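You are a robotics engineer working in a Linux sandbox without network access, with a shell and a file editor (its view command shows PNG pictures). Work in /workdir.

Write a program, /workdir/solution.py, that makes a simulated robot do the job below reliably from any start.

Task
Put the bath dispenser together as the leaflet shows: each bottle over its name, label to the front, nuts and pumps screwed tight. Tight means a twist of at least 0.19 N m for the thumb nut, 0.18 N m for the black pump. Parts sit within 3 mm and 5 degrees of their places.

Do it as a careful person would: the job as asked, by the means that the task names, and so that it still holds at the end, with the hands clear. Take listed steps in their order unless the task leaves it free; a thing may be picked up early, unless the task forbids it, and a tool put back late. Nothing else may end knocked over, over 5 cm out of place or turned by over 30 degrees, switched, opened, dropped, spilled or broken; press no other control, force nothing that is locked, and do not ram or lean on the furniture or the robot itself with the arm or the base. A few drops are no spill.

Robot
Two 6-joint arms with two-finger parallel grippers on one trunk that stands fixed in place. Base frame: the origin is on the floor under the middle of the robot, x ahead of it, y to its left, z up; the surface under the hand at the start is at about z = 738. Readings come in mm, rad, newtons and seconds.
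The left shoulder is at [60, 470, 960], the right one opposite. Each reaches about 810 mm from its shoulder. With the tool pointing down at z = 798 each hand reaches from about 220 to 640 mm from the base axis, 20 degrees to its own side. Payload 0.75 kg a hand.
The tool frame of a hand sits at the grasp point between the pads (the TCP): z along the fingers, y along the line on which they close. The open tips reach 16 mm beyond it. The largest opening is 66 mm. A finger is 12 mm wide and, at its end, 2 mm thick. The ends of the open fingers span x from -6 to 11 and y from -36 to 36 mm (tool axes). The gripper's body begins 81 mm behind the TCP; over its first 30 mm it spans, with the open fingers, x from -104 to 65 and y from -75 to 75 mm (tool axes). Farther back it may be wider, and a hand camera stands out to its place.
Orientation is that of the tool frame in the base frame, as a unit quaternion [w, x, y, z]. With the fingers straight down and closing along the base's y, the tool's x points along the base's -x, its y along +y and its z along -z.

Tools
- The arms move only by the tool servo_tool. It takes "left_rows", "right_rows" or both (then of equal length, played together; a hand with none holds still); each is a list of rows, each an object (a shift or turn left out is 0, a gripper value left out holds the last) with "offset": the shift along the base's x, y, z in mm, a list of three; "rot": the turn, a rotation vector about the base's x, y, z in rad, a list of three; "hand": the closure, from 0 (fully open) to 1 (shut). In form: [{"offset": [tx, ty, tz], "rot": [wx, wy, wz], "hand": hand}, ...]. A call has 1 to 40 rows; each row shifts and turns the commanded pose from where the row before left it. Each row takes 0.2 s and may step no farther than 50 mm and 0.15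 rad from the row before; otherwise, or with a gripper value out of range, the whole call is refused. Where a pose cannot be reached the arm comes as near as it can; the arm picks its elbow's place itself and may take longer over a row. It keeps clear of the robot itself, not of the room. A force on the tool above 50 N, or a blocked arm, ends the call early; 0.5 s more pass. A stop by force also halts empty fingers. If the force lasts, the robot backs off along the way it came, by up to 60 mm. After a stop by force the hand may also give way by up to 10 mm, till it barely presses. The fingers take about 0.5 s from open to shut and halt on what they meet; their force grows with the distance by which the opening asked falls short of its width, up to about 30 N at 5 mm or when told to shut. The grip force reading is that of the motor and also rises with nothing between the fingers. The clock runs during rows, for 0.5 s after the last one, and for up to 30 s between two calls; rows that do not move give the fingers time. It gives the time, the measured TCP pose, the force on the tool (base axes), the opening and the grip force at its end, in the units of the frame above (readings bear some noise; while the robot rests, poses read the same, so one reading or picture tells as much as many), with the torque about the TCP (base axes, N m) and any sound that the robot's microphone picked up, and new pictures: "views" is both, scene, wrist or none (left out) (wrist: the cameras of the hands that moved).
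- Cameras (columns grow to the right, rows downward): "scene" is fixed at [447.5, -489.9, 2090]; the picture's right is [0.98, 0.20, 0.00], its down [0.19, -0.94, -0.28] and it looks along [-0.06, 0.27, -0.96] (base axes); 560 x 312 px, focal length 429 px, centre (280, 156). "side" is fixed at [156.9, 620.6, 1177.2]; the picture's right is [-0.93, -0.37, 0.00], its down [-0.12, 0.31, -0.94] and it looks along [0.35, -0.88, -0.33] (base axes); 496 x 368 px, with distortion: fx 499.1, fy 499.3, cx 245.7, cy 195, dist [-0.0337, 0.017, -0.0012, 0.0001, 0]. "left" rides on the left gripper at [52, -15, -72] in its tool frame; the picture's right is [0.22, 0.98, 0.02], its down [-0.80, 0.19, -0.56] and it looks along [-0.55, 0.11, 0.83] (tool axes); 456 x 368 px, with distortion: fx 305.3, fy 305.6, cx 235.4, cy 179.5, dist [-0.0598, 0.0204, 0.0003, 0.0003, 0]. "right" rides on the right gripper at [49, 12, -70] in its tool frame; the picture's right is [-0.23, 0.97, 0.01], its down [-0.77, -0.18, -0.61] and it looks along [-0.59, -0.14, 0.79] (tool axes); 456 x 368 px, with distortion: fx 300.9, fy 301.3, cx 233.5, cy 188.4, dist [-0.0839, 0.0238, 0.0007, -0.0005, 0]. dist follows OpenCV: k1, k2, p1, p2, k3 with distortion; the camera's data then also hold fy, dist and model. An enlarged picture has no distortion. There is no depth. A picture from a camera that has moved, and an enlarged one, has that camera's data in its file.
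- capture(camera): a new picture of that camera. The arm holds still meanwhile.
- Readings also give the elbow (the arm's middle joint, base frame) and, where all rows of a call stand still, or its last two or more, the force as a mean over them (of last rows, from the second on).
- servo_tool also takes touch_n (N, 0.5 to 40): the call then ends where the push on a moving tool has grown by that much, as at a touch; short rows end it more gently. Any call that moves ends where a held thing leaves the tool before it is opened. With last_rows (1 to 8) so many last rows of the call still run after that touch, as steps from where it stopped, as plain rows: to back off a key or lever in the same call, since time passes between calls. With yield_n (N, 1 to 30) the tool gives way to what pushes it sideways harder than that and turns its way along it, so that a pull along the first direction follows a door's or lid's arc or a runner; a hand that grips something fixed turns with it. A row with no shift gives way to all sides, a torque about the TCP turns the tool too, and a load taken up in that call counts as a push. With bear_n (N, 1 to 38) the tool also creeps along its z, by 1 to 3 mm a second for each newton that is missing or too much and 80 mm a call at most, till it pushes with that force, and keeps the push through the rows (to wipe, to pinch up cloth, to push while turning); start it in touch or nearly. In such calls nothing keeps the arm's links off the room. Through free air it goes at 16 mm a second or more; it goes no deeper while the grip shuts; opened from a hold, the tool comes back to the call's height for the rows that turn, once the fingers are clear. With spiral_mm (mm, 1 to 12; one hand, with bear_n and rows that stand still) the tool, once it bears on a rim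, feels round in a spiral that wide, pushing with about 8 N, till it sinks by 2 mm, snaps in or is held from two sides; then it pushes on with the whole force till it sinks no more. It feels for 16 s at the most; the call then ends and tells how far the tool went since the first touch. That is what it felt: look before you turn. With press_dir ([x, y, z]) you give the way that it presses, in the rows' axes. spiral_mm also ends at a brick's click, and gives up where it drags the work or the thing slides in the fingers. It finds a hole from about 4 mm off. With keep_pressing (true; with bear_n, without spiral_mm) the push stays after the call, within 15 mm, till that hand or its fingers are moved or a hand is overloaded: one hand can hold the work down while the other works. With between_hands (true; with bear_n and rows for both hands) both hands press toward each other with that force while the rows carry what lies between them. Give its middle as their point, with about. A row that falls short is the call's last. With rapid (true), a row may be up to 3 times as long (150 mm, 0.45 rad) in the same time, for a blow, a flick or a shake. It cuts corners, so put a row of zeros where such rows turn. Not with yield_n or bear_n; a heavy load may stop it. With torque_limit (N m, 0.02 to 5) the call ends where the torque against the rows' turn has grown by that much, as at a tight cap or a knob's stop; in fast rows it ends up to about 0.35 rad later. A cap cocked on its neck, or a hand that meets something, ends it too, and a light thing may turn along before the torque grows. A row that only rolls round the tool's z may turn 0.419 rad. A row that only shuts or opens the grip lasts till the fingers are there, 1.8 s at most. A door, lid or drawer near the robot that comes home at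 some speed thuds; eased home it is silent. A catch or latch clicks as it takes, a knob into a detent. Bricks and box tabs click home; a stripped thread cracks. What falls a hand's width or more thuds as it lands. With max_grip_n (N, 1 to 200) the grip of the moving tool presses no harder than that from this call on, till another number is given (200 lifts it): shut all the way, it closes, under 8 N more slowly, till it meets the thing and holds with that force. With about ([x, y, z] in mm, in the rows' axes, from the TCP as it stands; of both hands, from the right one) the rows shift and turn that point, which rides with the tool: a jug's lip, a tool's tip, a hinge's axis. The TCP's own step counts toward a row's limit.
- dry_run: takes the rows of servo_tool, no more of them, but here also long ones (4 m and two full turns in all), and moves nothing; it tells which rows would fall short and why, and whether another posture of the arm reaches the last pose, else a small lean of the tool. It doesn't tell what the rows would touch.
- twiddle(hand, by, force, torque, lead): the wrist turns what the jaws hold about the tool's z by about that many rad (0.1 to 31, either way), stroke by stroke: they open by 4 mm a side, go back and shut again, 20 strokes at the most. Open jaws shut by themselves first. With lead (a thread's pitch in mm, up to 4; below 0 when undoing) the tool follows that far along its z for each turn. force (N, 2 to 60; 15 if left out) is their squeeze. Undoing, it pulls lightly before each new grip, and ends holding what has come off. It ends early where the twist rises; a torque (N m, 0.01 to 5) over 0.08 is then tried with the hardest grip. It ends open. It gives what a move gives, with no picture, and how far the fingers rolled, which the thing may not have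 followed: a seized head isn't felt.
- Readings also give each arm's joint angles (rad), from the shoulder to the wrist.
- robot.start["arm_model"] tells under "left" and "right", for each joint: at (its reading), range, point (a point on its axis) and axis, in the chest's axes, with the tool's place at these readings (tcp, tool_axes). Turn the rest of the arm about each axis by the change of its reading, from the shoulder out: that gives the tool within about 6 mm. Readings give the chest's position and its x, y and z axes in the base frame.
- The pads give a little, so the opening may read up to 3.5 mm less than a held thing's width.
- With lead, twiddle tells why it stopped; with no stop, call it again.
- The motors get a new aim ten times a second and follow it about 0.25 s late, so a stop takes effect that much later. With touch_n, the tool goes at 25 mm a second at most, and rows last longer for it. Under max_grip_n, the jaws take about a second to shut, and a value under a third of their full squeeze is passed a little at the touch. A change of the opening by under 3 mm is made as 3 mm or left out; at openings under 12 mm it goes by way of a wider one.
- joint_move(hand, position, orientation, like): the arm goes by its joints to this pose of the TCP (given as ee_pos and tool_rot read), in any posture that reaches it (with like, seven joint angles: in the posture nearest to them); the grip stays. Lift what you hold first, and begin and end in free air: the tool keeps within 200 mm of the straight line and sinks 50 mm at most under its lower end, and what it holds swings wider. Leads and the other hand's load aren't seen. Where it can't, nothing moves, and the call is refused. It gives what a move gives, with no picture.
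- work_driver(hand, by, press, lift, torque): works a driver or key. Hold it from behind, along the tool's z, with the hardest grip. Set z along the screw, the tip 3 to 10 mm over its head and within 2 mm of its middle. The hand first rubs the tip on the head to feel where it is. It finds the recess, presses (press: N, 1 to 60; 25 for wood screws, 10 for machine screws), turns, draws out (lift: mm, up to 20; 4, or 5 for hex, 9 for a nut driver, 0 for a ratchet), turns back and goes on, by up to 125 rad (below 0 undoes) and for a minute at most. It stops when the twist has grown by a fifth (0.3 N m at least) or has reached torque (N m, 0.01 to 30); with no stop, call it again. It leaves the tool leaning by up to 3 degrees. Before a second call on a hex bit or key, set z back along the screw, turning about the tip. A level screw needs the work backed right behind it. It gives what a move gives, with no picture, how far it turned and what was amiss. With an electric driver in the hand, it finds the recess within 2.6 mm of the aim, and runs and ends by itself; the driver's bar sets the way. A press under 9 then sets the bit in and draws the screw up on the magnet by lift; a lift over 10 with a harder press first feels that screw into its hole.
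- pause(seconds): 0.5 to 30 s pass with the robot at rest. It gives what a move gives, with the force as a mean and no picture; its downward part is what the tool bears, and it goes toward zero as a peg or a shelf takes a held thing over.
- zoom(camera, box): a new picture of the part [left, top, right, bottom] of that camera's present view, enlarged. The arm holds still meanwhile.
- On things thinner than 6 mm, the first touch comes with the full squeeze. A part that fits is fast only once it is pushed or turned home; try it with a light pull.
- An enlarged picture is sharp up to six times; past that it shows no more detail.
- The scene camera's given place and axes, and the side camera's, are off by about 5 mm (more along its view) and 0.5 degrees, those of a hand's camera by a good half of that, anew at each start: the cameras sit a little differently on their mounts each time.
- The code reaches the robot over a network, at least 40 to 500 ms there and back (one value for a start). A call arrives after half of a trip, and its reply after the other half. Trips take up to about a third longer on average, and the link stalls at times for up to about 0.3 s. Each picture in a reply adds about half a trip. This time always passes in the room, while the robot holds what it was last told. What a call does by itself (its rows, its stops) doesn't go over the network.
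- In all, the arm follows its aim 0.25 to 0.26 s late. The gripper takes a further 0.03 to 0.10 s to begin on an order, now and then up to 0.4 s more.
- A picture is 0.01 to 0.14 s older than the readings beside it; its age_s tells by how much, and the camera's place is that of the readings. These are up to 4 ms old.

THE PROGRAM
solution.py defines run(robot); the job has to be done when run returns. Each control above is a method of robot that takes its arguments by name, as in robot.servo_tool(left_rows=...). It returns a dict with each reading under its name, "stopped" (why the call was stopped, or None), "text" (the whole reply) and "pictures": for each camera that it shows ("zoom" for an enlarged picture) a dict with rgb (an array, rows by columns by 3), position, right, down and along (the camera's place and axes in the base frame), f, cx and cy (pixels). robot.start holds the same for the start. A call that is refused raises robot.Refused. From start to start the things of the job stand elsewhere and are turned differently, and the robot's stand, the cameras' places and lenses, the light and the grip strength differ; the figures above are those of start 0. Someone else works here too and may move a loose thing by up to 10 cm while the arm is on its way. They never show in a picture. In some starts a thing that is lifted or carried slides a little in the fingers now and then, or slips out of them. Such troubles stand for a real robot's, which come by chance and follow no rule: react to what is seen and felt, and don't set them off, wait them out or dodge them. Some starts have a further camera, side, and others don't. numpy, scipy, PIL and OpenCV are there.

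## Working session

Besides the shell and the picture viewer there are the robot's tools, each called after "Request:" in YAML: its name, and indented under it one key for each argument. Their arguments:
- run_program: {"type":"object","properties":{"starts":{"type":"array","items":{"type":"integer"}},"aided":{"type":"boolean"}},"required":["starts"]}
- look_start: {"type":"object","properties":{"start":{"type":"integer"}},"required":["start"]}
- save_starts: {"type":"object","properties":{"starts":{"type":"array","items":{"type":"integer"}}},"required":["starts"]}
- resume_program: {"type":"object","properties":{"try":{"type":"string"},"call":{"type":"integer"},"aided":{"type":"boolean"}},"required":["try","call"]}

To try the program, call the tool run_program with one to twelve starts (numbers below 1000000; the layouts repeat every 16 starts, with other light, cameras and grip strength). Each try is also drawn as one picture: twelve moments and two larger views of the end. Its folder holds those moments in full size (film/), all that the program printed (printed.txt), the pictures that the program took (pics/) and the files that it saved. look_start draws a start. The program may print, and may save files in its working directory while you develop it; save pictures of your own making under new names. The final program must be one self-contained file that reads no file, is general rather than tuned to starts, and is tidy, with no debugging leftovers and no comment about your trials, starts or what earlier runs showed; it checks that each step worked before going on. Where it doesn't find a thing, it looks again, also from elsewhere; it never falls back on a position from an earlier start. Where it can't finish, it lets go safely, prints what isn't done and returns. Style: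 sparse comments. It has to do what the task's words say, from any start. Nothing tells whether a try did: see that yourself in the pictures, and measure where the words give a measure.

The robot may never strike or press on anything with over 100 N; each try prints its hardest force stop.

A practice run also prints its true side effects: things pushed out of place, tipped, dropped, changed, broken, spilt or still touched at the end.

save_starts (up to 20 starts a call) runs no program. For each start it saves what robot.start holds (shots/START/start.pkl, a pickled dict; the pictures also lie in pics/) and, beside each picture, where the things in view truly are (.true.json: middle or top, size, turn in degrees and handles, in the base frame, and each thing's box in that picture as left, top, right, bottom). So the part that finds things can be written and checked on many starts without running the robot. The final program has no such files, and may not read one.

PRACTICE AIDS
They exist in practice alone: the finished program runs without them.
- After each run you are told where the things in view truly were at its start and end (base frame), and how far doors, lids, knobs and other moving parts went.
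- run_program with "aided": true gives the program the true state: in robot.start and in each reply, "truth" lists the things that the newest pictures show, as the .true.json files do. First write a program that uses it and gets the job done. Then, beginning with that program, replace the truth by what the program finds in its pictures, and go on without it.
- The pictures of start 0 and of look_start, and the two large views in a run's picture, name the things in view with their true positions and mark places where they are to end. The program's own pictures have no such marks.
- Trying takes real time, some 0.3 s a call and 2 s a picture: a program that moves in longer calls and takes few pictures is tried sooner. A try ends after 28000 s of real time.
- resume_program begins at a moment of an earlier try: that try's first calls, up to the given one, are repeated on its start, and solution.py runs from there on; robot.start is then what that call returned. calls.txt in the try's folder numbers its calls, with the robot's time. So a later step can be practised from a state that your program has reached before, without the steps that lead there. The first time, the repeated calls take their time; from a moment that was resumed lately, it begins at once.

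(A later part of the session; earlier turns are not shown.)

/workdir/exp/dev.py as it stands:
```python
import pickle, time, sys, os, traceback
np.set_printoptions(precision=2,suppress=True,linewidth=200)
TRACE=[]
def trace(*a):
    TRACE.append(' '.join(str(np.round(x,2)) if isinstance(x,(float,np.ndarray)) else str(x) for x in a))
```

```bash
cd /workdir && ls -la . src exp tmp | head -120 && wc -l src/*.py && cat build.py
```

```text
.:
total 104
drwxr-xr-x  9 agent agent  4096 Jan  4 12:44 .
drwxr-xr-x 22 root  root   4096 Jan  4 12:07 ..
-rw-r--r--  1 agent agent   573 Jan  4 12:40 build.py
drwxr-xr-x  2 agent agent  4096 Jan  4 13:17 exp
drwxr-xr-x  2 agent agent  4096 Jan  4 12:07 pics
drwxr-xr-x 52 agent agent  4096 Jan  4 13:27 runs
drwxr-xr-x 34 agent agent  4096 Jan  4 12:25 shots
-rw-r--r--  1 agent agent 57420 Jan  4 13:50 solution.py
drwxr-xr-x  2 agent agent  4096 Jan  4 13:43 src
drwxr-xr-x  3 agent agent  4096 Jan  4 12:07 start0
drwxr-xr-x  2 agent agent  4096 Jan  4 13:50 tmp

exp:
total 152
drwxr-xr-x 2 agent agent  4096 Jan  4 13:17 .
drwxr-xr-x 9 agent agent  4096 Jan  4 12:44 ..
-rw-r--r-- 1 agent agent   674 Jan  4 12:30 a1.py
-rw-r--r-- 1 agent agent   326 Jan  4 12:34 a2.py
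-rw-r--r-- 1 agent agent  1686 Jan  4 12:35 a3.py
-rw-r--r-- 1 agent agent   601 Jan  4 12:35 a4.py
-rw-r--r-- 1 agent agent   796 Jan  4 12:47 a5.py
-rw-r--r-- 1 agent agent  3534 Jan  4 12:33 ba.py
-rw-r--r-- 1 agent agent  2203 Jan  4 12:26 base.py
-rw-r--r-- 1 agent agent  1724 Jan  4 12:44 cal_all.py
-rw-r--r-- 1 agent agent   231 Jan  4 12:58 dev.py
-rw-r--r-- 1 agent agent  2766 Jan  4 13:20 devrun.py
-rw-r--r-- 1 agent agent  3110 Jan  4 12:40 e3.py
-rw-r--r-- 1 agent agent  2665 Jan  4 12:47 e4.py
-rw-r--r-- 1 agent agent  3783 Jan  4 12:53 e5.py
-rw-r--r-- 1 agent agent  7214 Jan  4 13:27 e6.py
-rw-r--r-- 1 agent agent  1287 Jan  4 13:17 e7.py
-rw-r--r-- 1 agent agent  4565 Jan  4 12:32 gps.py
-rw-r--r-- 1 agent agent  1077 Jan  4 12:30 kin.py
-rw-r--r-- 1 agent agent   457 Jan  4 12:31 load.py
-rw-r--r-- 1 agent agent  1060 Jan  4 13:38 off.py
-rw-r--r-- 1 agent agent 57420 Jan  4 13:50 sol.py

src:
total 76
drwxr-xr-x 2 agent agent  4096 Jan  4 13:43 .
drwxr-xr-x 9 agent agent  4096 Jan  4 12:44 ..
-rw-r--r-- 1 agent agent  4563 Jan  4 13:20 a_geom.py
-rw-r--r-- 1 agent agent 11026 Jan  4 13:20 b_camera.py
-rw-r--r-- 1 agent agent  6877 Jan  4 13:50 c_shapes.py
-rw-r--r-- 1 agent agent  3407 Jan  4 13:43 d_vision.py
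-rw-r--r-- 1 agent agent  8237 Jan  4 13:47 e_find.py
-rw-r--r-- 1 agent agent  7912 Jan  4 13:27 f_arm.py
-rw-r--r-- 1 agent agent 11523 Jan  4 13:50 g_plan.py
-rw-r--r-- 1 agent agent  3628 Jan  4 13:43 h_cell.py

tmp:
total 634296
drwxr-xr-x 2 agent agent     4096 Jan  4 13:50 .
drwxr-xr-x 9 agent agent     4096 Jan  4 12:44 ..
-rw-r--r-- 1 agent agent 29015963 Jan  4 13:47 cal0.pkl
-rw-r--r-- 1 agent agent 32048874 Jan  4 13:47 cal1.pkl
-rw-r--r-- 1 agent agent 32152366 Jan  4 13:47 cal10.pkl
-rw-r--r-- 1 agent agent 31885341 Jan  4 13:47 cal11.pkl
-rw-r--r-- 1 agent agent 32053618 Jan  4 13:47 cal12.pkl
-rw-r--r-- 1 agent agent 29306376 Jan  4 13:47 cal13.pkl
-rw-r--r-- 1 agent agent 32708496 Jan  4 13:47 cal14.pkl
-rw-r--r-- 1 agent agent 31986573 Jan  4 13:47 cal15.pkl
-rw-r--r-- 1 agent agent 29820758 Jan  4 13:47 cal2.pkl
-rw-r--r-- 1 agent agent 29768636 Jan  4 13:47 cal3.pkl
-rw-r--r-- 1 agent agent 30660354 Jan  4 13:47 cal4.pkl
-rw-r--r-- 1 agent agent 30859843 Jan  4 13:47 cal5.pkl
-rw-r--r-- 1 agent agent 31044087 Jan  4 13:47 cal6.pkl
-rw-r--r-- 1 agent agent 30177654 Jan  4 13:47 cal7.pkl
-rw-r--r-- 1 agent agent 30006633 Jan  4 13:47 cal8.pkl
-rw-r--r-- 1 agent agent 31333797 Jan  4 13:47 cal9.pkl
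-rw-r--r-- 1 agent agent      714 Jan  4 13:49 conf.py
-rw-r--r-- 1 agent agent      882 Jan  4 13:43 det.py
-rw-r--r-- 1 agent agent   327080 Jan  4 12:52 fit.pkl
-rw-r--r-- 1 agent agent     2197 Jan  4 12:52 g.py
-rw-r--r-- 1 agent agent    10161 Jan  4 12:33 g0.txt
-rw-r--r-- 1 agent agent     9928 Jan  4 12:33 g1.txt
-rw-r--r-- 1 agent agent    10257 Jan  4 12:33 g2.txt
-rw-r--r-- 1 agent agent    10107 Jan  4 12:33 g3.txt
-rw-r--r-- 1 agent agent 92867546 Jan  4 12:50 geo.pkl
-rw-r--r-- 1 agent agent  1467746 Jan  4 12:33 gps0.pkl
-rw-r--r-- 1 agent agent  1466189 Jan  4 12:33 gps1.pkl
-rw-r--r-- 1 agent agent  1419397 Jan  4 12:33 gps2.pkl
-rw-r--r-- 1 agent agent  1580513 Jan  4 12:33 gps3.pkl
-rw-r--r-- 1 agent agent 45427118 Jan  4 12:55 hand.pkl
-rw-r--r-- 1 agent agent     1471 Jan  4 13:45 lab.py
-rw-r--r-- 1 agent agent      788 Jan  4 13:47 lab2.py
-rw-r--r-- 1 agent agent      737 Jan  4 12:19 lay.py
-rw-r--r-- 1 agent agent   525954 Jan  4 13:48 m.png
-rw-r--r-- 1 agent agent  2289916 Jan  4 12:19 m0.png
-rw-r--r-- 1 agent agent  2264400 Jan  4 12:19 m1.png
-rw-r--r-- 1 agent agent  2190729 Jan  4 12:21 m2.png
-rw-r--r-- 1 agent agent     1120 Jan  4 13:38 map.py
-rw-r--r-- 1 agent agent   635328 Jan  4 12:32 map0.png
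-rw-r--r-- 1 agent agent   665264 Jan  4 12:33 map1.png
-rw-r--r-- 1 agent agent   594161 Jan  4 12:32 map2.png
-rw-r--r-- 1 agent agent   695223 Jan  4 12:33 map3.png
-rw-r--r-- 1 agent agent      794 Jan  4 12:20 mont.py
-rw-r--r-- 1 agent agent      811 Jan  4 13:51 o1.txt
-rw-r--r-- 1 agent agent      766 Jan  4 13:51 o2.txt
-rw-r--r-- 1 agent agent      269 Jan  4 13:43 ov.py
-rw-r--r-- 1 agent agent      409 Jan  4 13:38 p.py
-rwxr-xr-x 1 agent agent      159 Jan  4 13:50 par.sh
-rw-r--r-- 1 agent agent     1428 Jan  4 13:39 pl.py
-rw-r--r-- 1 agent agent     1842 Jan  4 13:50 plan.py
-rw-r--r-- 1 agent agent      414 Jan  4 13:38 q.py
-rw-r--r-- 1 agent agent      966 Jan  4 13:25 sys2.py
-rw-r--r-- 1 agent agent      823 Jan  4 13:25 sys3.py
-rw-r--r-- 1 agent agent     1979 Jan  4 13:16 sysid.py
-rwxr-xr-x 1 agent agent      178 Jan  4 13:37 t.sh
-rw-r--r-- 1 agent agent     2364 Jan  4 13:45 things0.pkl
-rw-r--r-- 1 agent agent     2364 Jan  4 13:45 things1.pkl
-rw-r--r-- 1 agent agent     2364 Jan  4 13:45 things10.pkl
-rw-r--r-- 1 agent agent     2364 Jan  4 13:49 things11.pkl
-rw-r--r-- 1 agent agent     2364 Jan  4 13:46 things12.pkl
-rw-r--r-- 1 agent agent     2364 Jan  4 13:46 things13.pkl
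-rw-r--r-- 1 agent agent     2364 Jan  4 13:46 things14.pkl
-rw-r--r-- 1 agent agent     2353 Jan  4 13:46 things15.pkl
  154 src/a_geom.py
  219 src/b_camera.py
  143 src/c_shapes.py
   63 src/d_vision.py
  165 src/e_find.py
  169 src/f_arm.py
  216 src/g_plan.py
   72 src/h_cell.py
 1201 total
"""usage: build.py [dev files...]; with none, the final program is built."""
import sys,glob,re
final=len(sys.argv)==1
parts=[open(f).read() for f in sorted(glob.glob('/workdir/src/*.py'))]
s='\n\n'.join(p.rstrip('\n')+'\n' for p in parts)
if final:
    s=''.join(l for l in s.splitlines(True) if not l.rstrip().endswith('#D'))
else:
    s+='\n\n'+open('/workdir/exp/dev.py').read()
    open('/workdir/exp/sol.py','w').write(s)
    for f in sys.argv[1:]:
        if f!='-': s+='\n\n'+open(f).read()
open('/workdir/solution.py','w').write(s)
compile(s,'solution.py','exec')
```

```bash
cd /workdir && cat src/a_geom.py src/b_camera.py
```

```text
"""Assembles the bath dispenser: bottles, locking plate, thumb nuts, pumps.

Lengths are in mm and angles in rad; poses are 4x4 matrices in the base frame.
"""
import itertools

import cv2
import numpy as np
from scipy.spatial.transform import Rotation

X, Y, Z = np.eye(3)
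PI = np.pi


class Failed(Exception):
    """A step did not work."""


# ---------------------------------------------------------------- geometry

def norm(v):
    return np.linalg.norm(v, axis=-1)


def unit(v):
    return v / np.maximum(norm(v), 1e-9)[..., None]


def wrap(angle, period=2 * PI):
    return (angle + period / 2) % period - period / 2


def heading(v):
    return np.arctan2(v[1], v[0])


def level(angle):
    return np.stack([np.cos(angle), np.sin(angle), np.zeros_like(angle)], -1)


def rot(vector):
    return cv2.Rodrigues(np.asarray(vector, float))[0]


def rotvec(R):
    return Rotation.from_matrix(R[:3, :3]).as_rotvec()


def pose(p=(0, 0, 0), R=np.eye(3)):
    T = np.eye(4)
    T[:3, :3], T[:3, 3] = R, p
    return T


def inv(T):
    return pose(-T[:3, :3].T @ T[:3, 3], T[:3, :3].T)


def apply(T, points):
    return np.asarray(points, float) @ T[:3, :3].T + T[:3, 3]


def shifted(T, by):
    return pose(T[:3, 3] + by, T[:3, :3])


def turned(T, vector, about):
    R = rot(vector)
    return pose(about - R @ about, R) @ T


def aligning(a, b):
    """Rotation vector that takes direction a to direction b."""
    axis = np.cross(a, b)
    return unit(axis) * np.arctan2(norm(axis), a @ b)


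def yaw_of(T):
    return heading(T[:3, 0])


def tilt_of(T):
    return np.arccos(np.clip(T[2, 2], -1, 1))


def tool_axes(yaw, lean=0.0, side=0.0):
    """Fingers down, then leaned so that they point along yaw; side leans them across it."""
    return rot(Z * yaw) @ rot(-Y * lean) @ rot(X * side) @ np.diag([-1.0, 1, -1])


# ---------------------------------------------------------------- kinematics

UPPER_ARM = np.array([59.55, 0, 300])
FOREARM, HAND = 300.0, 199.8
BEND = np.arctan2(UPPER_ARM[0], UPPER_ARM[2])
FLANGE = np.array([[0, 0, 1], [0, 1, 0], [-1, 0, 0.0]])
Q_MIN = np.array([-2.0, -1.2, 0.42, -2.0, 0.2, -2.98])
Q_MAX = np.array([2.0, 1.17, 2.75, 2.0, 2.12, 2.98])


def chain(q):
    """Tool pose, elbow and wrist relative to the shoulder."""
    waist = rot(Z * q[0])
    elbow = waist @ rot(Y * q[1]) @ UPPER_ARM
    R = waist @ rot(Y * (q[1] + q[2] - PI / 2))
    wrist = elbow + R[:, 0] * FOREARM
    R = R @ rot(X * q[3]) @ rot(Y * q[4]) @ rot(X * q[5])
    return pose(wrist + R[:, 0] * HAND, R @ FLANGE), elbow, wrist


def unchain(T):
    """Joint angles for a tool pose relative to the shoulder; too far gives a straight arm."""
    wrist = T[:3, 3] - T[:3, 2] * HAND
    upper = norm(UPPER_ARM)
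    fold = np.arccos(np.clip((wrist @ wrist - upper ** 2 - FOREARM ** 2) / (2 * upper * FOREARM), -1, 1))
    lift = (np.arctan2(norm(wrist[:2]), wrist[2]) - BEND
            - np.arctan2(FOREARM * np.sin(fold), upper + FOREARM * np.cos(fold)))
    M = (rot(Z * heading(wrist)) @ rot(Y * (lift + fold + BEND - PI / 2))).T @ T[:3, :3] @ FLANGE.T
    return np.array([heading(wrist), lift, fold + BEND, np.arctan2(M[1, 0], -M[2, 0]),
                     np.arccos(np.clip(M[0, 0], -1, 1)), np.arctan2(M[0, 1], M[0, 2])])


def within_limits(q, margin=0.0):
    return bool(np.all(q > Q_MIN + margin) and np.all(q < Q_MAX - margin))


class Kinematics:
    """Maps motor readings to true poses. The errors: joint zeros, base tilt and shift, sag, camera mount."""
    SPREAD = np.r_[0.03, 0.01, 0.015, 0.05, 0.03, 0.03, 0.008, 0.008, 1.5, 1.5, 1.5, 0.003, 0.003,
                   3, 3, 3, 0.005, 0.005, 0.005]
    LENS = np.array([50.0, 0, -70])

    def __init__(self, shoulder, errors=np.zeros(19)):
        e = errors * self.SPREAD
        self.shoulder, self.errors, self.zeros, self.sag = shoulder, errors, e[:6], e[11:13]
        self.base = turned(pose(shoulder + e[8:11]), np.r_[e[6:8], 0], shoulder - 127 * Z)
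        self.mount = turned(pose(e[13:16]), e[16:19], self.LENS)

    def bent(self, q):
        pitch = q[1] + q[2] + q[4] * np.cos(q[3])
        return self.zeros + [0, self.sag[0] * np.sin(q[1] + BEND), 0, 0, self.sag[1] * np.sin(pitch), 0]

    def tool(self, q):
        return self.base @ chain(q + self.bent(q))[0]

    def joints(self, T):
        q = unchain(inv(self.base) @ T)
        return q - self.bent(q - self.zeros)

    def as_read(self, q):
        return shifted(chain(q)[0], self.shoulder)

    def camera(self, q, given):
        return self.tool(q) @ self.mount @ inv(self.as_read(q)) @ given
# ---------------------------------------------------------------- pictures

def blur(image, sigma):
    return cv2.GaussianBlur(image, (0, 0), sigma)


def sample(image, uv):
    uv = uv.astype(np.float32)
    return cv2.remap(image, uv[..., 0], uv[..., 1], cv2.INTER_LINEAR)


class View:
    """An undistorted picture; T is the best known pose of its camera."""

    def __init__(self, data, arm=None):
        u, _, vt = np.linalg.svd(np.array([data['right'], data['down'], data['along']]).T)
        self.given = self.T = pose(data['position'], u @ vt)
        self.rgb, self.f = np.asarray(data['rgb']), data['f']
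        self.centre = np.array([data['cx'], data['cy']]) - 0.5
        self.valid = np.pad(np.ones(np.array(self.rgb.shape[:2]) - 4, np.uint8), 2)
        self.name, self.q = (arm.name, arm.q) if arm else ('scene', None)

    @property
    def eye(self):
        return self.T[:3, 3]

    def depth(self, points):
        return (points - self.eye) @ self.T[:3, 2]

    def pixels(self, points):
        c = (points - self.eye) @ self.T[:3, :3]
        return self.centre + self.f * c[..., :2] / np.maximum(c[..., 2:], 1.0)

    def shows(self, points):
        uv = self.pixels(np.asarray(points, float)).reshape(1, -1, 2)
        return sample(self.valid, uv)[0] > 0

    def cover(self, points):
        cv2.fillConvexPoly(self.valid, cv2.convexHull(self.pixels(points).round().astype(np.int32)), 0)

    def cover_balls(self, balls):
        for (u, v), r in zip(self.pixels(balls[:, :3]), (balls[:, 3] + 8) * self.f / self.depth(balls[:, :3])):
            cv2.circle(self.valid, (int(u), int(v)), int(r), 0, -1)

    def box_around(self, points, margin):
        size = np.array(self.valid.shape[::-1], float)
        uv, pad = self.pixels(points), margin * self.f / np.maximum(self.depth(points), 60)[:, None]
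        low, high = np.clip((uv - pad).min(0), 0, size), np.clip((uv + pad).max(0), 0, size)
        part = size * np.clip(((high - low) / size).max(), 1 / 6, 1)
        corner = np.clip((low + high - part) / 2, 0, size - part)
        return np.r_[corner, np.minimum(corner + part, size)]

    def smooth(self, sigma):
        return blur(16 * np.sqrt(self.rgb.astype(np.float32) + 8), max(sigma, 0.7))

    def colours(self, points):
        return sample(self.rgb, self.pixels(points)[None])[0].astype(float)

    def flattened(self, image, corner, shape, z, step=1.0):
        """The image as seen on the level plane z (rows along y), and where it is valid."""
        K = np.array([[self.f, 0, self.centre[0]], [0, self.f, self.centre[1]], [0, 0, 1]])
        H = K @ self.T[:3, :3].T @ np.c_[X * step, Y * step, np.r_[corner, z] - self.eye]
        flat, valid = [cv2.warpPerspective(a, H, tuple(shape), flags=cv2.INTER_LINEAR | cv2.WARP_INVERSE_MAP)
                       for a in (image, self.valid.astype(np.float32))]
        ahead = H[2, 0] * np.arange(shape[0]) + H[2, 1] * np.arange(shape[1])[:, None] + H[2, 2] > 0
        return flat, (valid > 0.99) & ahead


def stitched(tiles):
    """One large view from enlarged pictures of the same camera."""
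    f = tiles[0].f
    spans = np.array([(c - t.centre) * f / t.f for t in tiles for c in (0, np.array(t.valid.shape[::-1]))])
    centre, size = -spans.min(0), tuple(np.ptp(spans, axis=0).astype(int))
    total, count = np.zeros(size[::-1] + (3,), np.float32), np.zeros(size[::-1], np.float32)
    for t in tiles:
        M = np.c_[np.eye(2) * f / t.f, centre - t.centre * f / t.f]
        inside = cv2.warpAffine(t.valid.astype(np.float32), M, size) > 0.99
        total += cv2.warpAffine(t.rgb, M, size, flags=cv2.INTER_CUBIC) * inside[..., None]
        count += inside
    whole = tiles[0]
    whole.rgb = (total / np.maximum(count, 1)[..., None]).round().astype(np.uint8)
    whole.centre, whole.valid = centre, (count > 0).astype(np.uint8)
    return whole


# ---------------------------------------------------------------- calibration on the veins of the table top

AREA_CORNER, AREA_SIZE = np.array([170, -680]), np.array([740, 1300])


def veins(view, corner, shape, z):
    grey = view.rgb.astype(np.float32).mean(2)
    flat, valid = view.flattened(grey, corner, shape, z)
    if valid.any():
        valid &= blur(flat, 1) > 0.45 * np.percentile(flat[valid], 70)
    valid = cv2.erode(valid.astype(np.uint8), np.ones((5, 5))).astype(np.float32)
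    flat = np.log(flat + 8) * valid
    fine, coarse = [blur(flat, s) / (blur(valid, s) + 1e-6) for s in (1, 4)]
    band = (fine - coarse) * valid
    return band / np.sqrt(blur(band * band, 4) + 1e-4), valid


def match_patches(image, chart, usable, half, reach, step):
    """Rows of (place in the image, place in the chart)."""
    cover = cv2.boxFilter(usable, -1, (2 * half + 1,) * 2)
    rim, pairs = half + reach, []
    for y in range(rim, image.shape[0] - rim - 1, step):
        for x in range(rim, image.shape[1] - rim - 1, step):
            if cover[y, x] < 0.8:
                continue
            score = cv2.matchTemplate(chart[y - rim:y + rim + 1, x - rim:x + rim + 1],
                                      image[y - half:y + half + 1, x - half:x + half + 1], cv2.TM_CCORR_NORMED)
            _, best, _, (i, j) = cv2.minMaxLoc(score)
            if best < 0.4 or not (0 < i < 2 * reach and 0 < j < 2 * reach):
                continue
            s = score[j - 1:j + 2, i - 1:i + 2]
            mixed = (s[0, 2] + s[2, 0] - s[0, 0] - s[2, 2]) / 4
            curve = np.array([[2 * best - s[1, 0] - s[1, 2], mixed], [mixed, 2 * best - s[0, 1] - s[2, 1]]])
            if np.linalg.det(curve) > 1e-6:
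                d = np.linalg.solve(curve, [(s[1, 2] - s[1, 0]) / 2, (s[2, 1] - s[0, 1]) / 2])
                if np.abs(d).max() < 1.2:
                    pairs.append([x, y, x + i - reach + d[0], y + j - reach + d[1]])
    return np.array(pairs).reshape(-1, 4)


class Calibration:
    """Fits the arms' errors, the scene camera's pose and the table's height to matched veins."""
    SCENE_SPREAD = np.r_[5, 5, 7, 0.008, 0.008, 0.008, 10]
    SLACK = np.r_[0.3, 0.3, 0.3, 0.001, 0.001, 0.001]
    ROUGH_TABLE = 740.0

    def __init__(self, overview, arms):
        self.arms, self.given, self.x, self.sights = arms, overview.given, np.zeros(7), []
        self.chart, self.charted = veins(overview, AREA_CORNER, AREA_SIZE, self.ROUGH_TABLE)
        self.scene, self.table = self.unpack(self.x)

    def unpack(self, x):
        e = x * self.SCENE_SPREAD
        return pose(self.given[:3, 3] + e[:3], rot(e[3:6]) @ self.given[:3, :3]), self.ROUGH_TABLE + e[6]

    def on_table(self, spots, x):
        scene, table = self.unpack(x)
        rays = apply(inv(self.given), spots) @ scene[:3, :3].T
        return scene[:3, 3] + rays * (table - scene[2, 3]) / rays[:, 2:]

    def add(self, view):
        """Matches a hand picture to the chart; tells whether that worked."""
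        believed = view.T
        low = np.clip(view.eye[:2] - 420 - AREA_CORNER, 0, AREA_SIZE - 200).astype(int)
        high = np.minimum(low + 840, AREA_SIZE)
        window = np.s_[low[1]:high[1], low[0]:high[0]]
        sight = None
        for half, reach, step, tolerance in (20, 55, 18, 2.5), (14, 6, 14, 1.0), (12, 3, 10, 0.7):
            image, valid = veins(view, AREA_CORNER + low, high - low, self.ROUGH_TABLE)
            pairs = match_patches(image, self.chart[window], valid * self.charted[window], half, reach, step)
            sight = None
            if len(pairs) < 12:
                break
            good = cv2.findHomography(pairs[:, :2], pairs[:, 2:], cv2.RANSAC, tolerance, maxIters=20000)[1]
            pairs = pairs[good[:, 0] > 0]
            if len(pairs) < 12:
                break
            seen, spots = [np.c_[p + AREA_CORNER + low, np.full(len(p), self.ROUGH_TABLE)]
                           for p in (pairs[:, :2], pairs[:, 2:])]
            back = inv(view.T)
            seen = apply(back, seen)
            r, t = cv2.solvePnPRefineLM(spots, seen[:, :2] / seen[:, 2:], np.eye(3), None,
                                        rotvec(back).reshape(3, 1), back[:3, 3:].copy())
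            view.T = inv(pose(t[:, 0], rot(r[:, 0])))
            sight = dict(name=view.name, q=view.q, given=view.given, seen=seen, spots=spots, slack=np.zeros(6))
        near = norm(view.eye - believed[:3, 3]) < 70 and norm(rotvec(inv(view.T) @ believed)) < 0.25
        view.T = believed
        if sight is None or len(sight['spots']) < 60 or not near:
            return False
        self.sights.append(sight)
        return True

    def linearise(self, sight, variants, robust):
        """Weighted misfit of one picture and its slopes by the shared and by its own unknowns."""
        cameras = [k.camera(sight['q'], sight['given']) for k in variants]
        moves = np.array([inv(cameras[0]) @ c for c in cameras[1:]])
        by_arm = np.c_[moves[:, :3, 3], Rotation.from_matrix(moves[:, :3, :3]).as_rotvec()].T / 1e-3
        seen = sight['seen']

        def misfit(x, move):
            c = apply(inv(cameras[0] @ pose(move[:3], rot(move[3:]))), self.on_table(sight['spots'], x))
            return (c[:, :2] / c[:, 2:] * seen[:, 2:] - seen[:, :2]).ravel()

        slack = sight['slack'] * self.SLACK
        r = misfit(self.x, slack)
        by_scene = np.array([misfit(self.x + e, slack) - r for e in np.eye(7) * 1e-3]).T / 1e-3
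        by_move = np.array([misfit(self.x, slack + e) - r for e in np.eye(6) * 1e-5]).T / 1e-5
        w = (1 / np.sqrt(0.36 + 2.25 * robust * r * r))[:, None]
        return r * w[:, 0], np.c_[by_scene, by_move @ by_arm] * w, by_move * self.SLACK * w

    def solve(self, rounds=6):
        n = len(Kinematics.SPREAD)
        index = {name: np.r_[:7, 7 + i * n:7 + (i + 1) * n] for i, name in enumerate(self.arms)}
        x = np.concatenate([self.x] + [arm.kin.errors for arm in self.arms.values()])
        for left in range(rounds, 0, -1):
            variants = {name: [Kinematics(arm.kin.shoulder, arm.kin.errors + e) for e in np.eye(n + 1, n, -1) * 1e-3]
                        for name, arm in self.arms.items()}
            H, b, own = np.eye(len(x)), -x, []
            for sight in self.sights:
                i = index[sight['name']]
                r, shared, mine = self.linearise(sight, variants[sight['name']], left < 4)
                C = np.linalg.inv(mine.T @ mine + np.eye(6) / max(1, sight['slack'] @ sight['slack'] / 9))
                B, g = shared.T @ mine, -mine.T @ r - sight['slack'] / max(1, sight['slack'] @ sight['slack'] / 9)
                H[np.ix_(i, i)] += shared.T @ shared - B @ C @ B.T
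                b[i] -= shared.T @ r + B @ C @ g
                own.append((sight, i, C, B, g))
            step = np.linalg.solve(H, b)
            x = x + step
            for sight, i, C, B, g in own:
                sight['slack'] += C @ (g - B.T @ step[i])
            self.x = x[:7]
            for name, arm in self.arms.items():
                arm.kin = Kinematics(arm.kin.shoulder, x[index[name][7:]])
        self.scene, self.table = self.unpack(self.x)
```

```bash
cd /workdir && cat src/c_shapes.py src/d_vision.py
```

```text
# ---------------------------------------------------------------- shapes

class Shape:
    """Upright blocks and cylinders: their edges, to be seen, and their planes, to hide and to hit things."""
    SIDES = 12

    def __init__(self, spacing=2.5):
        self.spacing = spacing
        self.lines, self.marks = np.zeros((0, 4, 3)), np.zeros((0, 2))
        self.planes = np.zeros((0, self.SIDES + 2, 4))

    def edge(self, points, along, face, other, sharp, rounding):
        self.lines = np.r_[self.lines, np.stack(np.broadcast_arrays(points, along, face, other), 1)]
        self.marks = np.r_[self.marks, np.tile([sharp and not rounding, rounding], (len(points), 1))]

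    def spaced(self, a, b):
        n = max(1, int(round(norm(b - a) / self.spacing)))
        return a + (np.arange(n)[:, None] + 0.5) / n * (b - a)

    def solid(self, at, reach, low, high):
        normals = np.r_[level(np.arange(self.SIDES) * 2 * PI / self.SIDES), [Z, -Z]]
        offsets = normals @ at + np.r_[reach(normals[:-2]), high, -low]
        self.planes = np.r_[self.planes, np.c_[normals, -offsets][None]]

    def block(self, length, width, low, high, at=(0, 0), rounding=0.0, hollow=False):
        at, half = np.r_[at, 0], np.array([length / 2, width / 2, 0])
        inner = half - rounding * (X + Y)
        for out in X, Y, -X, -Y:
            along = np.cross(Z, out)
            a, b = at + (out - along) * inner, at + (out + along) * inner
            self.edge(self.spaced(a, b) + (high - rounding) * Z, along, Z, Z if hollow else out, True, rounding)
            if not hollow:
                self.edge(self.spaced(a, b) + (low + rounding) * Z, along, -Z, out, True, rounding)
                self.edge(b + self.spaced((low + rounding) * Z, (high - rounding) * Z), Z, out, along, True, rounding)
        if not hollow:
            self.solid(at, lambda n: np.abs(n) @ inner + 0.7 * rounding, low + 0.3 * rounding, high - 0.3 * rounding)
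        return self

    def cylinder(self, radius, low, high, at=(0, 0), rounding=0.0, hollow=False):
        at, n = np.r_[at, 0], max(12, int(2 * PI * radius / self.spacing))
        out = level(np.arange(n) * 2 * PI / n)
        self.edge(at + out * (radius - rounding) + (high - rounding) * Z, np.cross(Z, out),
                  Z, Z if hollow else out, True, rounding)
        if not hollow:
            self.edge(at + out * radius + low * Z, np.cross(Z, out), -Z, out, True, 0)
            for way in Z, -Z:
                self.edge(at + self.spaced(low * Z, (high - rounding) * Z), way, 0 * Z, 0 * Z, False, radius)
            self.solid(at, lambda n: np.full(len(n), 0.965 * radius - 0.2 * rounding), low, high - 0.3 * rounding)
        return self

    def sticker(self, width, low, high, y):
        corners = np.array([[-width / 2, y, low], [width / 2, y, low], [width / 2, y, high], [-width / 2, y, high]])
        for a, b in zip(corners, np.roll(corners, 1, 0)):
            self.edge(self.spaced(a, b), unit(b - a), -Y, -Y, True, 0)
        return self

    def outline(self, eye):
        """Points of the edges that face the eye, and their directions."""
        points, along, face, other = self.lines.transpose(1, 0, 2)
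        ray = eye - points
        a, b = (face * ray).sum(1) > 0, (other * ray).sum(1) >= 0
        use = (a != b) | (a & (self.marks[:, 0] > 0))
        out = unit(np.cross(along[use], ray[use]))
        out *= np.where((out * (face + other)[use]).sum(1) < 0, -1, 1)[:, None]
        return points[use] + out * self.marks[use, 1:], along[use]

    def hides(self, points, eye, margin):
        start = self.planes[..., :3] @ points.T + self.planes[..., 3:] - margin
        slope = self.planes[..., :3] @ (eye - points).T + 1e-9
        t = -start / slope
        return (np.where(slope < 0, t, 0).max(1) < np.where(slope > 0, t, 1).min(1)).any(0)

    def distance(self, points):
        return (self.planes[..., :3] @ points.T + self.planes[..., 3:]).max(1).min(0)


# Proportions of the parts, which all share one scale. Fronts face local -y; a pump's spout points along local x.
PITCH, STUD_X = 72.0, 122.3
SLAB_TOP, FLOOR, POST_TOP, STUD_TOP = 40.0, 14.8, 121.0, 136.0
BODY_TOP, NECK_TOP = 105.3, 133.3
REST_TOP = 12.0
NUT_SET, PUMP_SET, PUMP_HOME = 131.5, 122.7, 117.3
PLATE_THICK, NUT_TOP, BLOCK_TOP, COLLAR_TOP, PUMP_TOP, TUBE = 5.0, 16.0, 105.0, 19.0, 41.5, 88.5
LABEL_LINES = (85, 1.6, 0.45), (75, 0.8, 0.5), (65, 1.8, 1.0), (42.5, 1.3, 0.3)  # height, size, darkness


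def make_shapes():
    stand, plate = Shape().block(280, 90, 0, SLAB_TOP), Shape().block(276.5, 44, 0, PLATE_THICK)
    for x in -PITCH, 0, PITCH:
        stand.block(52.4, 52.4, FLOOR, SLAB_TOP, (x, 0), hollow=True)
        plate.cylinder(13.5, 0, PLATE_THICK, (x, 0), hollow=True)
    for x in -STUD_X, STUD_X:
        stand.cylinder(7, SLAB_TOP, POST_TOP, (x, 0)).cylinder(2.9, POST_TOP, STUD_TOP, (x, 0), rounding=0.8)
        plate.cylinder(4, 0, PLATE_THICK, (x, 0), hollow=True)
    return dict(
        stand=stand, plate=plate, block=Shape().block(230, 70, 0, BLOCK_TOP),
        bottle=Shape(2).block(50, 50, -0.5, BODY_TOP, rounding=6).cylinder(11.6, BODY_TOP, NECK_TOP)
        .cylinder(7.4, 0, NECK_TOP, hollow=True).sticker(40.4, 35.5, 96.5, -25.3),
        nut=Shape(1.2).cylinder(12.7, 4.5, NUT_TOP).cylinder(7, 0, 4.5).cylinder(3.3, 0, NUT_TOP, hollow=True),
        pump=Shape(1.5).cylinder(16.1, 0, COLLAR_TOP, rounding=2.6).cylinder(13.4, 27.3, PUMP_TOP, rounding=3)
        .block(22, 7, 31, 38, (21, 0), rounding=3.4).cylinder(2.5, -TUBE, 0),
        spout=Shape().block(16, 7, 28, 40, (25, 0)))


SHAPES = make_shapes()


class Thing:
    def __init__(self, kind, T, scale=1.0):
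        self.kind, self.shape, self.T, self.scale = kind, SHAPES[kind], T, scale

    def at(self, T):
        return Thing(self.kind, T, self.scale)

    @property
    def place(self):
        return self.T[:3, 3]

    def local(self, points):
        return (points - self.place) @ self.T[:3, :3] / self.scale

    def point(self, local):
        return apply(self.T, np.asarray(local, float) * self.scale)

    def outline(self, eye):
        points, along = self.shape.outline(self.local(eye))
        return self.point(points), along @ self.T[:3, :3].T

    def hides(self, points, eye, margin=-0.3):
        return self.shape.hides(self.local(points), self.local(eye), margin)

    def distance(self, points):
        return self.shape.distance(self.local(points)) * self.scale

    def surface(self):
        lines, rounding = self.shape.lines[::3], self.shape.marks[::3, 1:]
        return self.point(lines[:, 0] + unit(lines[:, 2] + lines[:, 3]) * rounding)

    def core(self):
        """Points on and in the thing, leaving out a pump's tube."""
        points = self.surface()
        points = points[self.local(points)[:, 2] > -1]
        return np.r_[points, (points + points.mean(0)) / 2]
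# ---------------------------------------------------------------- fitting shapes to pictures

STANDING = np.array([8, 8, 0.15, 0.0005, 0.0005, 0.15, 0])
IN_HAND = np.array([1.5, 0.3, 1.0, 0.01, 0.05, 0.005, 0])
RISING, GROWING = np.eye(7)[2] * 3, np.eye(7)[6] * 0.02


def seen_edges(view, thing, others):
    points, along = thing.outline(view.eye)
    keep = view.shows(points)
    for other in [thing] + others:
        if keep.any():
            keep[keep] = ~other.hides(points[keep], view.eye, -0.3 if other is thing else 0.8)
    return points[keep], along[keep]


def find_edges(view, points, along, reach):
    """For each point: the direction across its edge, how far off the seen edge lies, and a weight."""
    across = unit(np.cross(along, points - view.eye))
    pixel = np.median(view.depth(points)) / view.f
    reach = max(reach, 1.2 * pixel)
    step = max(reach / 8, 0.5 * pixel)
    n = int(2 * reach / step) + 3
    offsets = np.arange(-n, n + 1) * step
    grid = (points[:, None, None] + along[:, None, None] * np.linspace(-1.2, 1.2, 5)[:, None, None]
            + across[:, None, None] * offsets[:, None])
    image = view.smooth(0.6 * step / pixel)
    profile = sample(image, view.pixels(grid).reshape(len(points), -1, 2)).reshape(grid.shape).mean(1)
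    slope = norm(profile[:, 2:] - profile[:, :-2])
    left, middle, right = slope[:, :-2], slope[:, 1:-1], slope[:, 2:]
    worth = np.sqrt(middle) * (middle > left) * (middle >= right) * np.exp(-0.5 * (offsets[2:-2] / reach) ** 2)
    pick = np.arange(len(points)), worth.argmax(1)
    fraction = (right - left)[pick] / np.maximum(2 * (2 * middle - left - right)[pick], 1e-6)
    strength = middle[pick] * (worth[pick] > 0)
    grain = 4 * np.percentile(slope, 30) + 0.5
    return across, offsets[2:-2][pick[1]] + step * np.clip(fraction, -1, 1), strength ** 2 / (strength ** 2 + grain ** 2)


def fit(thing, views, others, spread, pivot=None, reaches=(3, 3, 2, 1.4, 1, 0.6, 0.4)):
    """Moves a thing onto its edges in the views; spread tells how freely it shifts, turns and grows
    in the pivot's frame. Returns the share of the edge points that were found, and their number."""
    pivot = pose(thing.place) if pivot is None else pivot
    held, scale, total = inv(pivot) @ thing.T, thing.scale, np.zeros(7)
    prior = np.diag(1 / np.maximum(spread, 1e-6) ** 2)
    for reach in reaches:
        rows = []
        for view in views:
            points, along = seen_edges(view, thing, others)
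            if len(points) > 5:
                across, off, weight = find_edges(view, points, along, reach)
                slopes = np.c_[across @ pivot[:3, :3], np.cross(points - pivot[:3, 3], across) @ pivot[:3, :3],
                               ((points - thing.place) * across).sum(1)]
                rows.append((slopes, off, weight))
        if not rows:
            return 0.0, 0
        slopes, off, weight = map(np.concatenate, zip(*rows))
        step = np.zeros(7)
        for _ in range(4):
            w = weight / (1 + (2 * (off - slopes @ step) / reach) ** 2) / max(reach, 0.6) ** 2
            step = np.linalg.solve(slopes.T @ (slopes * w[:, None]) + prior, slopes.T @ (w * off) - prior @ total)
        total += step
        thing.T, thing.scale = pivot @ pose(total[:3], rot(total[3:6])) @ held, scale * (1 + total[6])
    return float(np.mean(weight * (np.abs(off - slopes @ step) < 0.7))), len(off)
```

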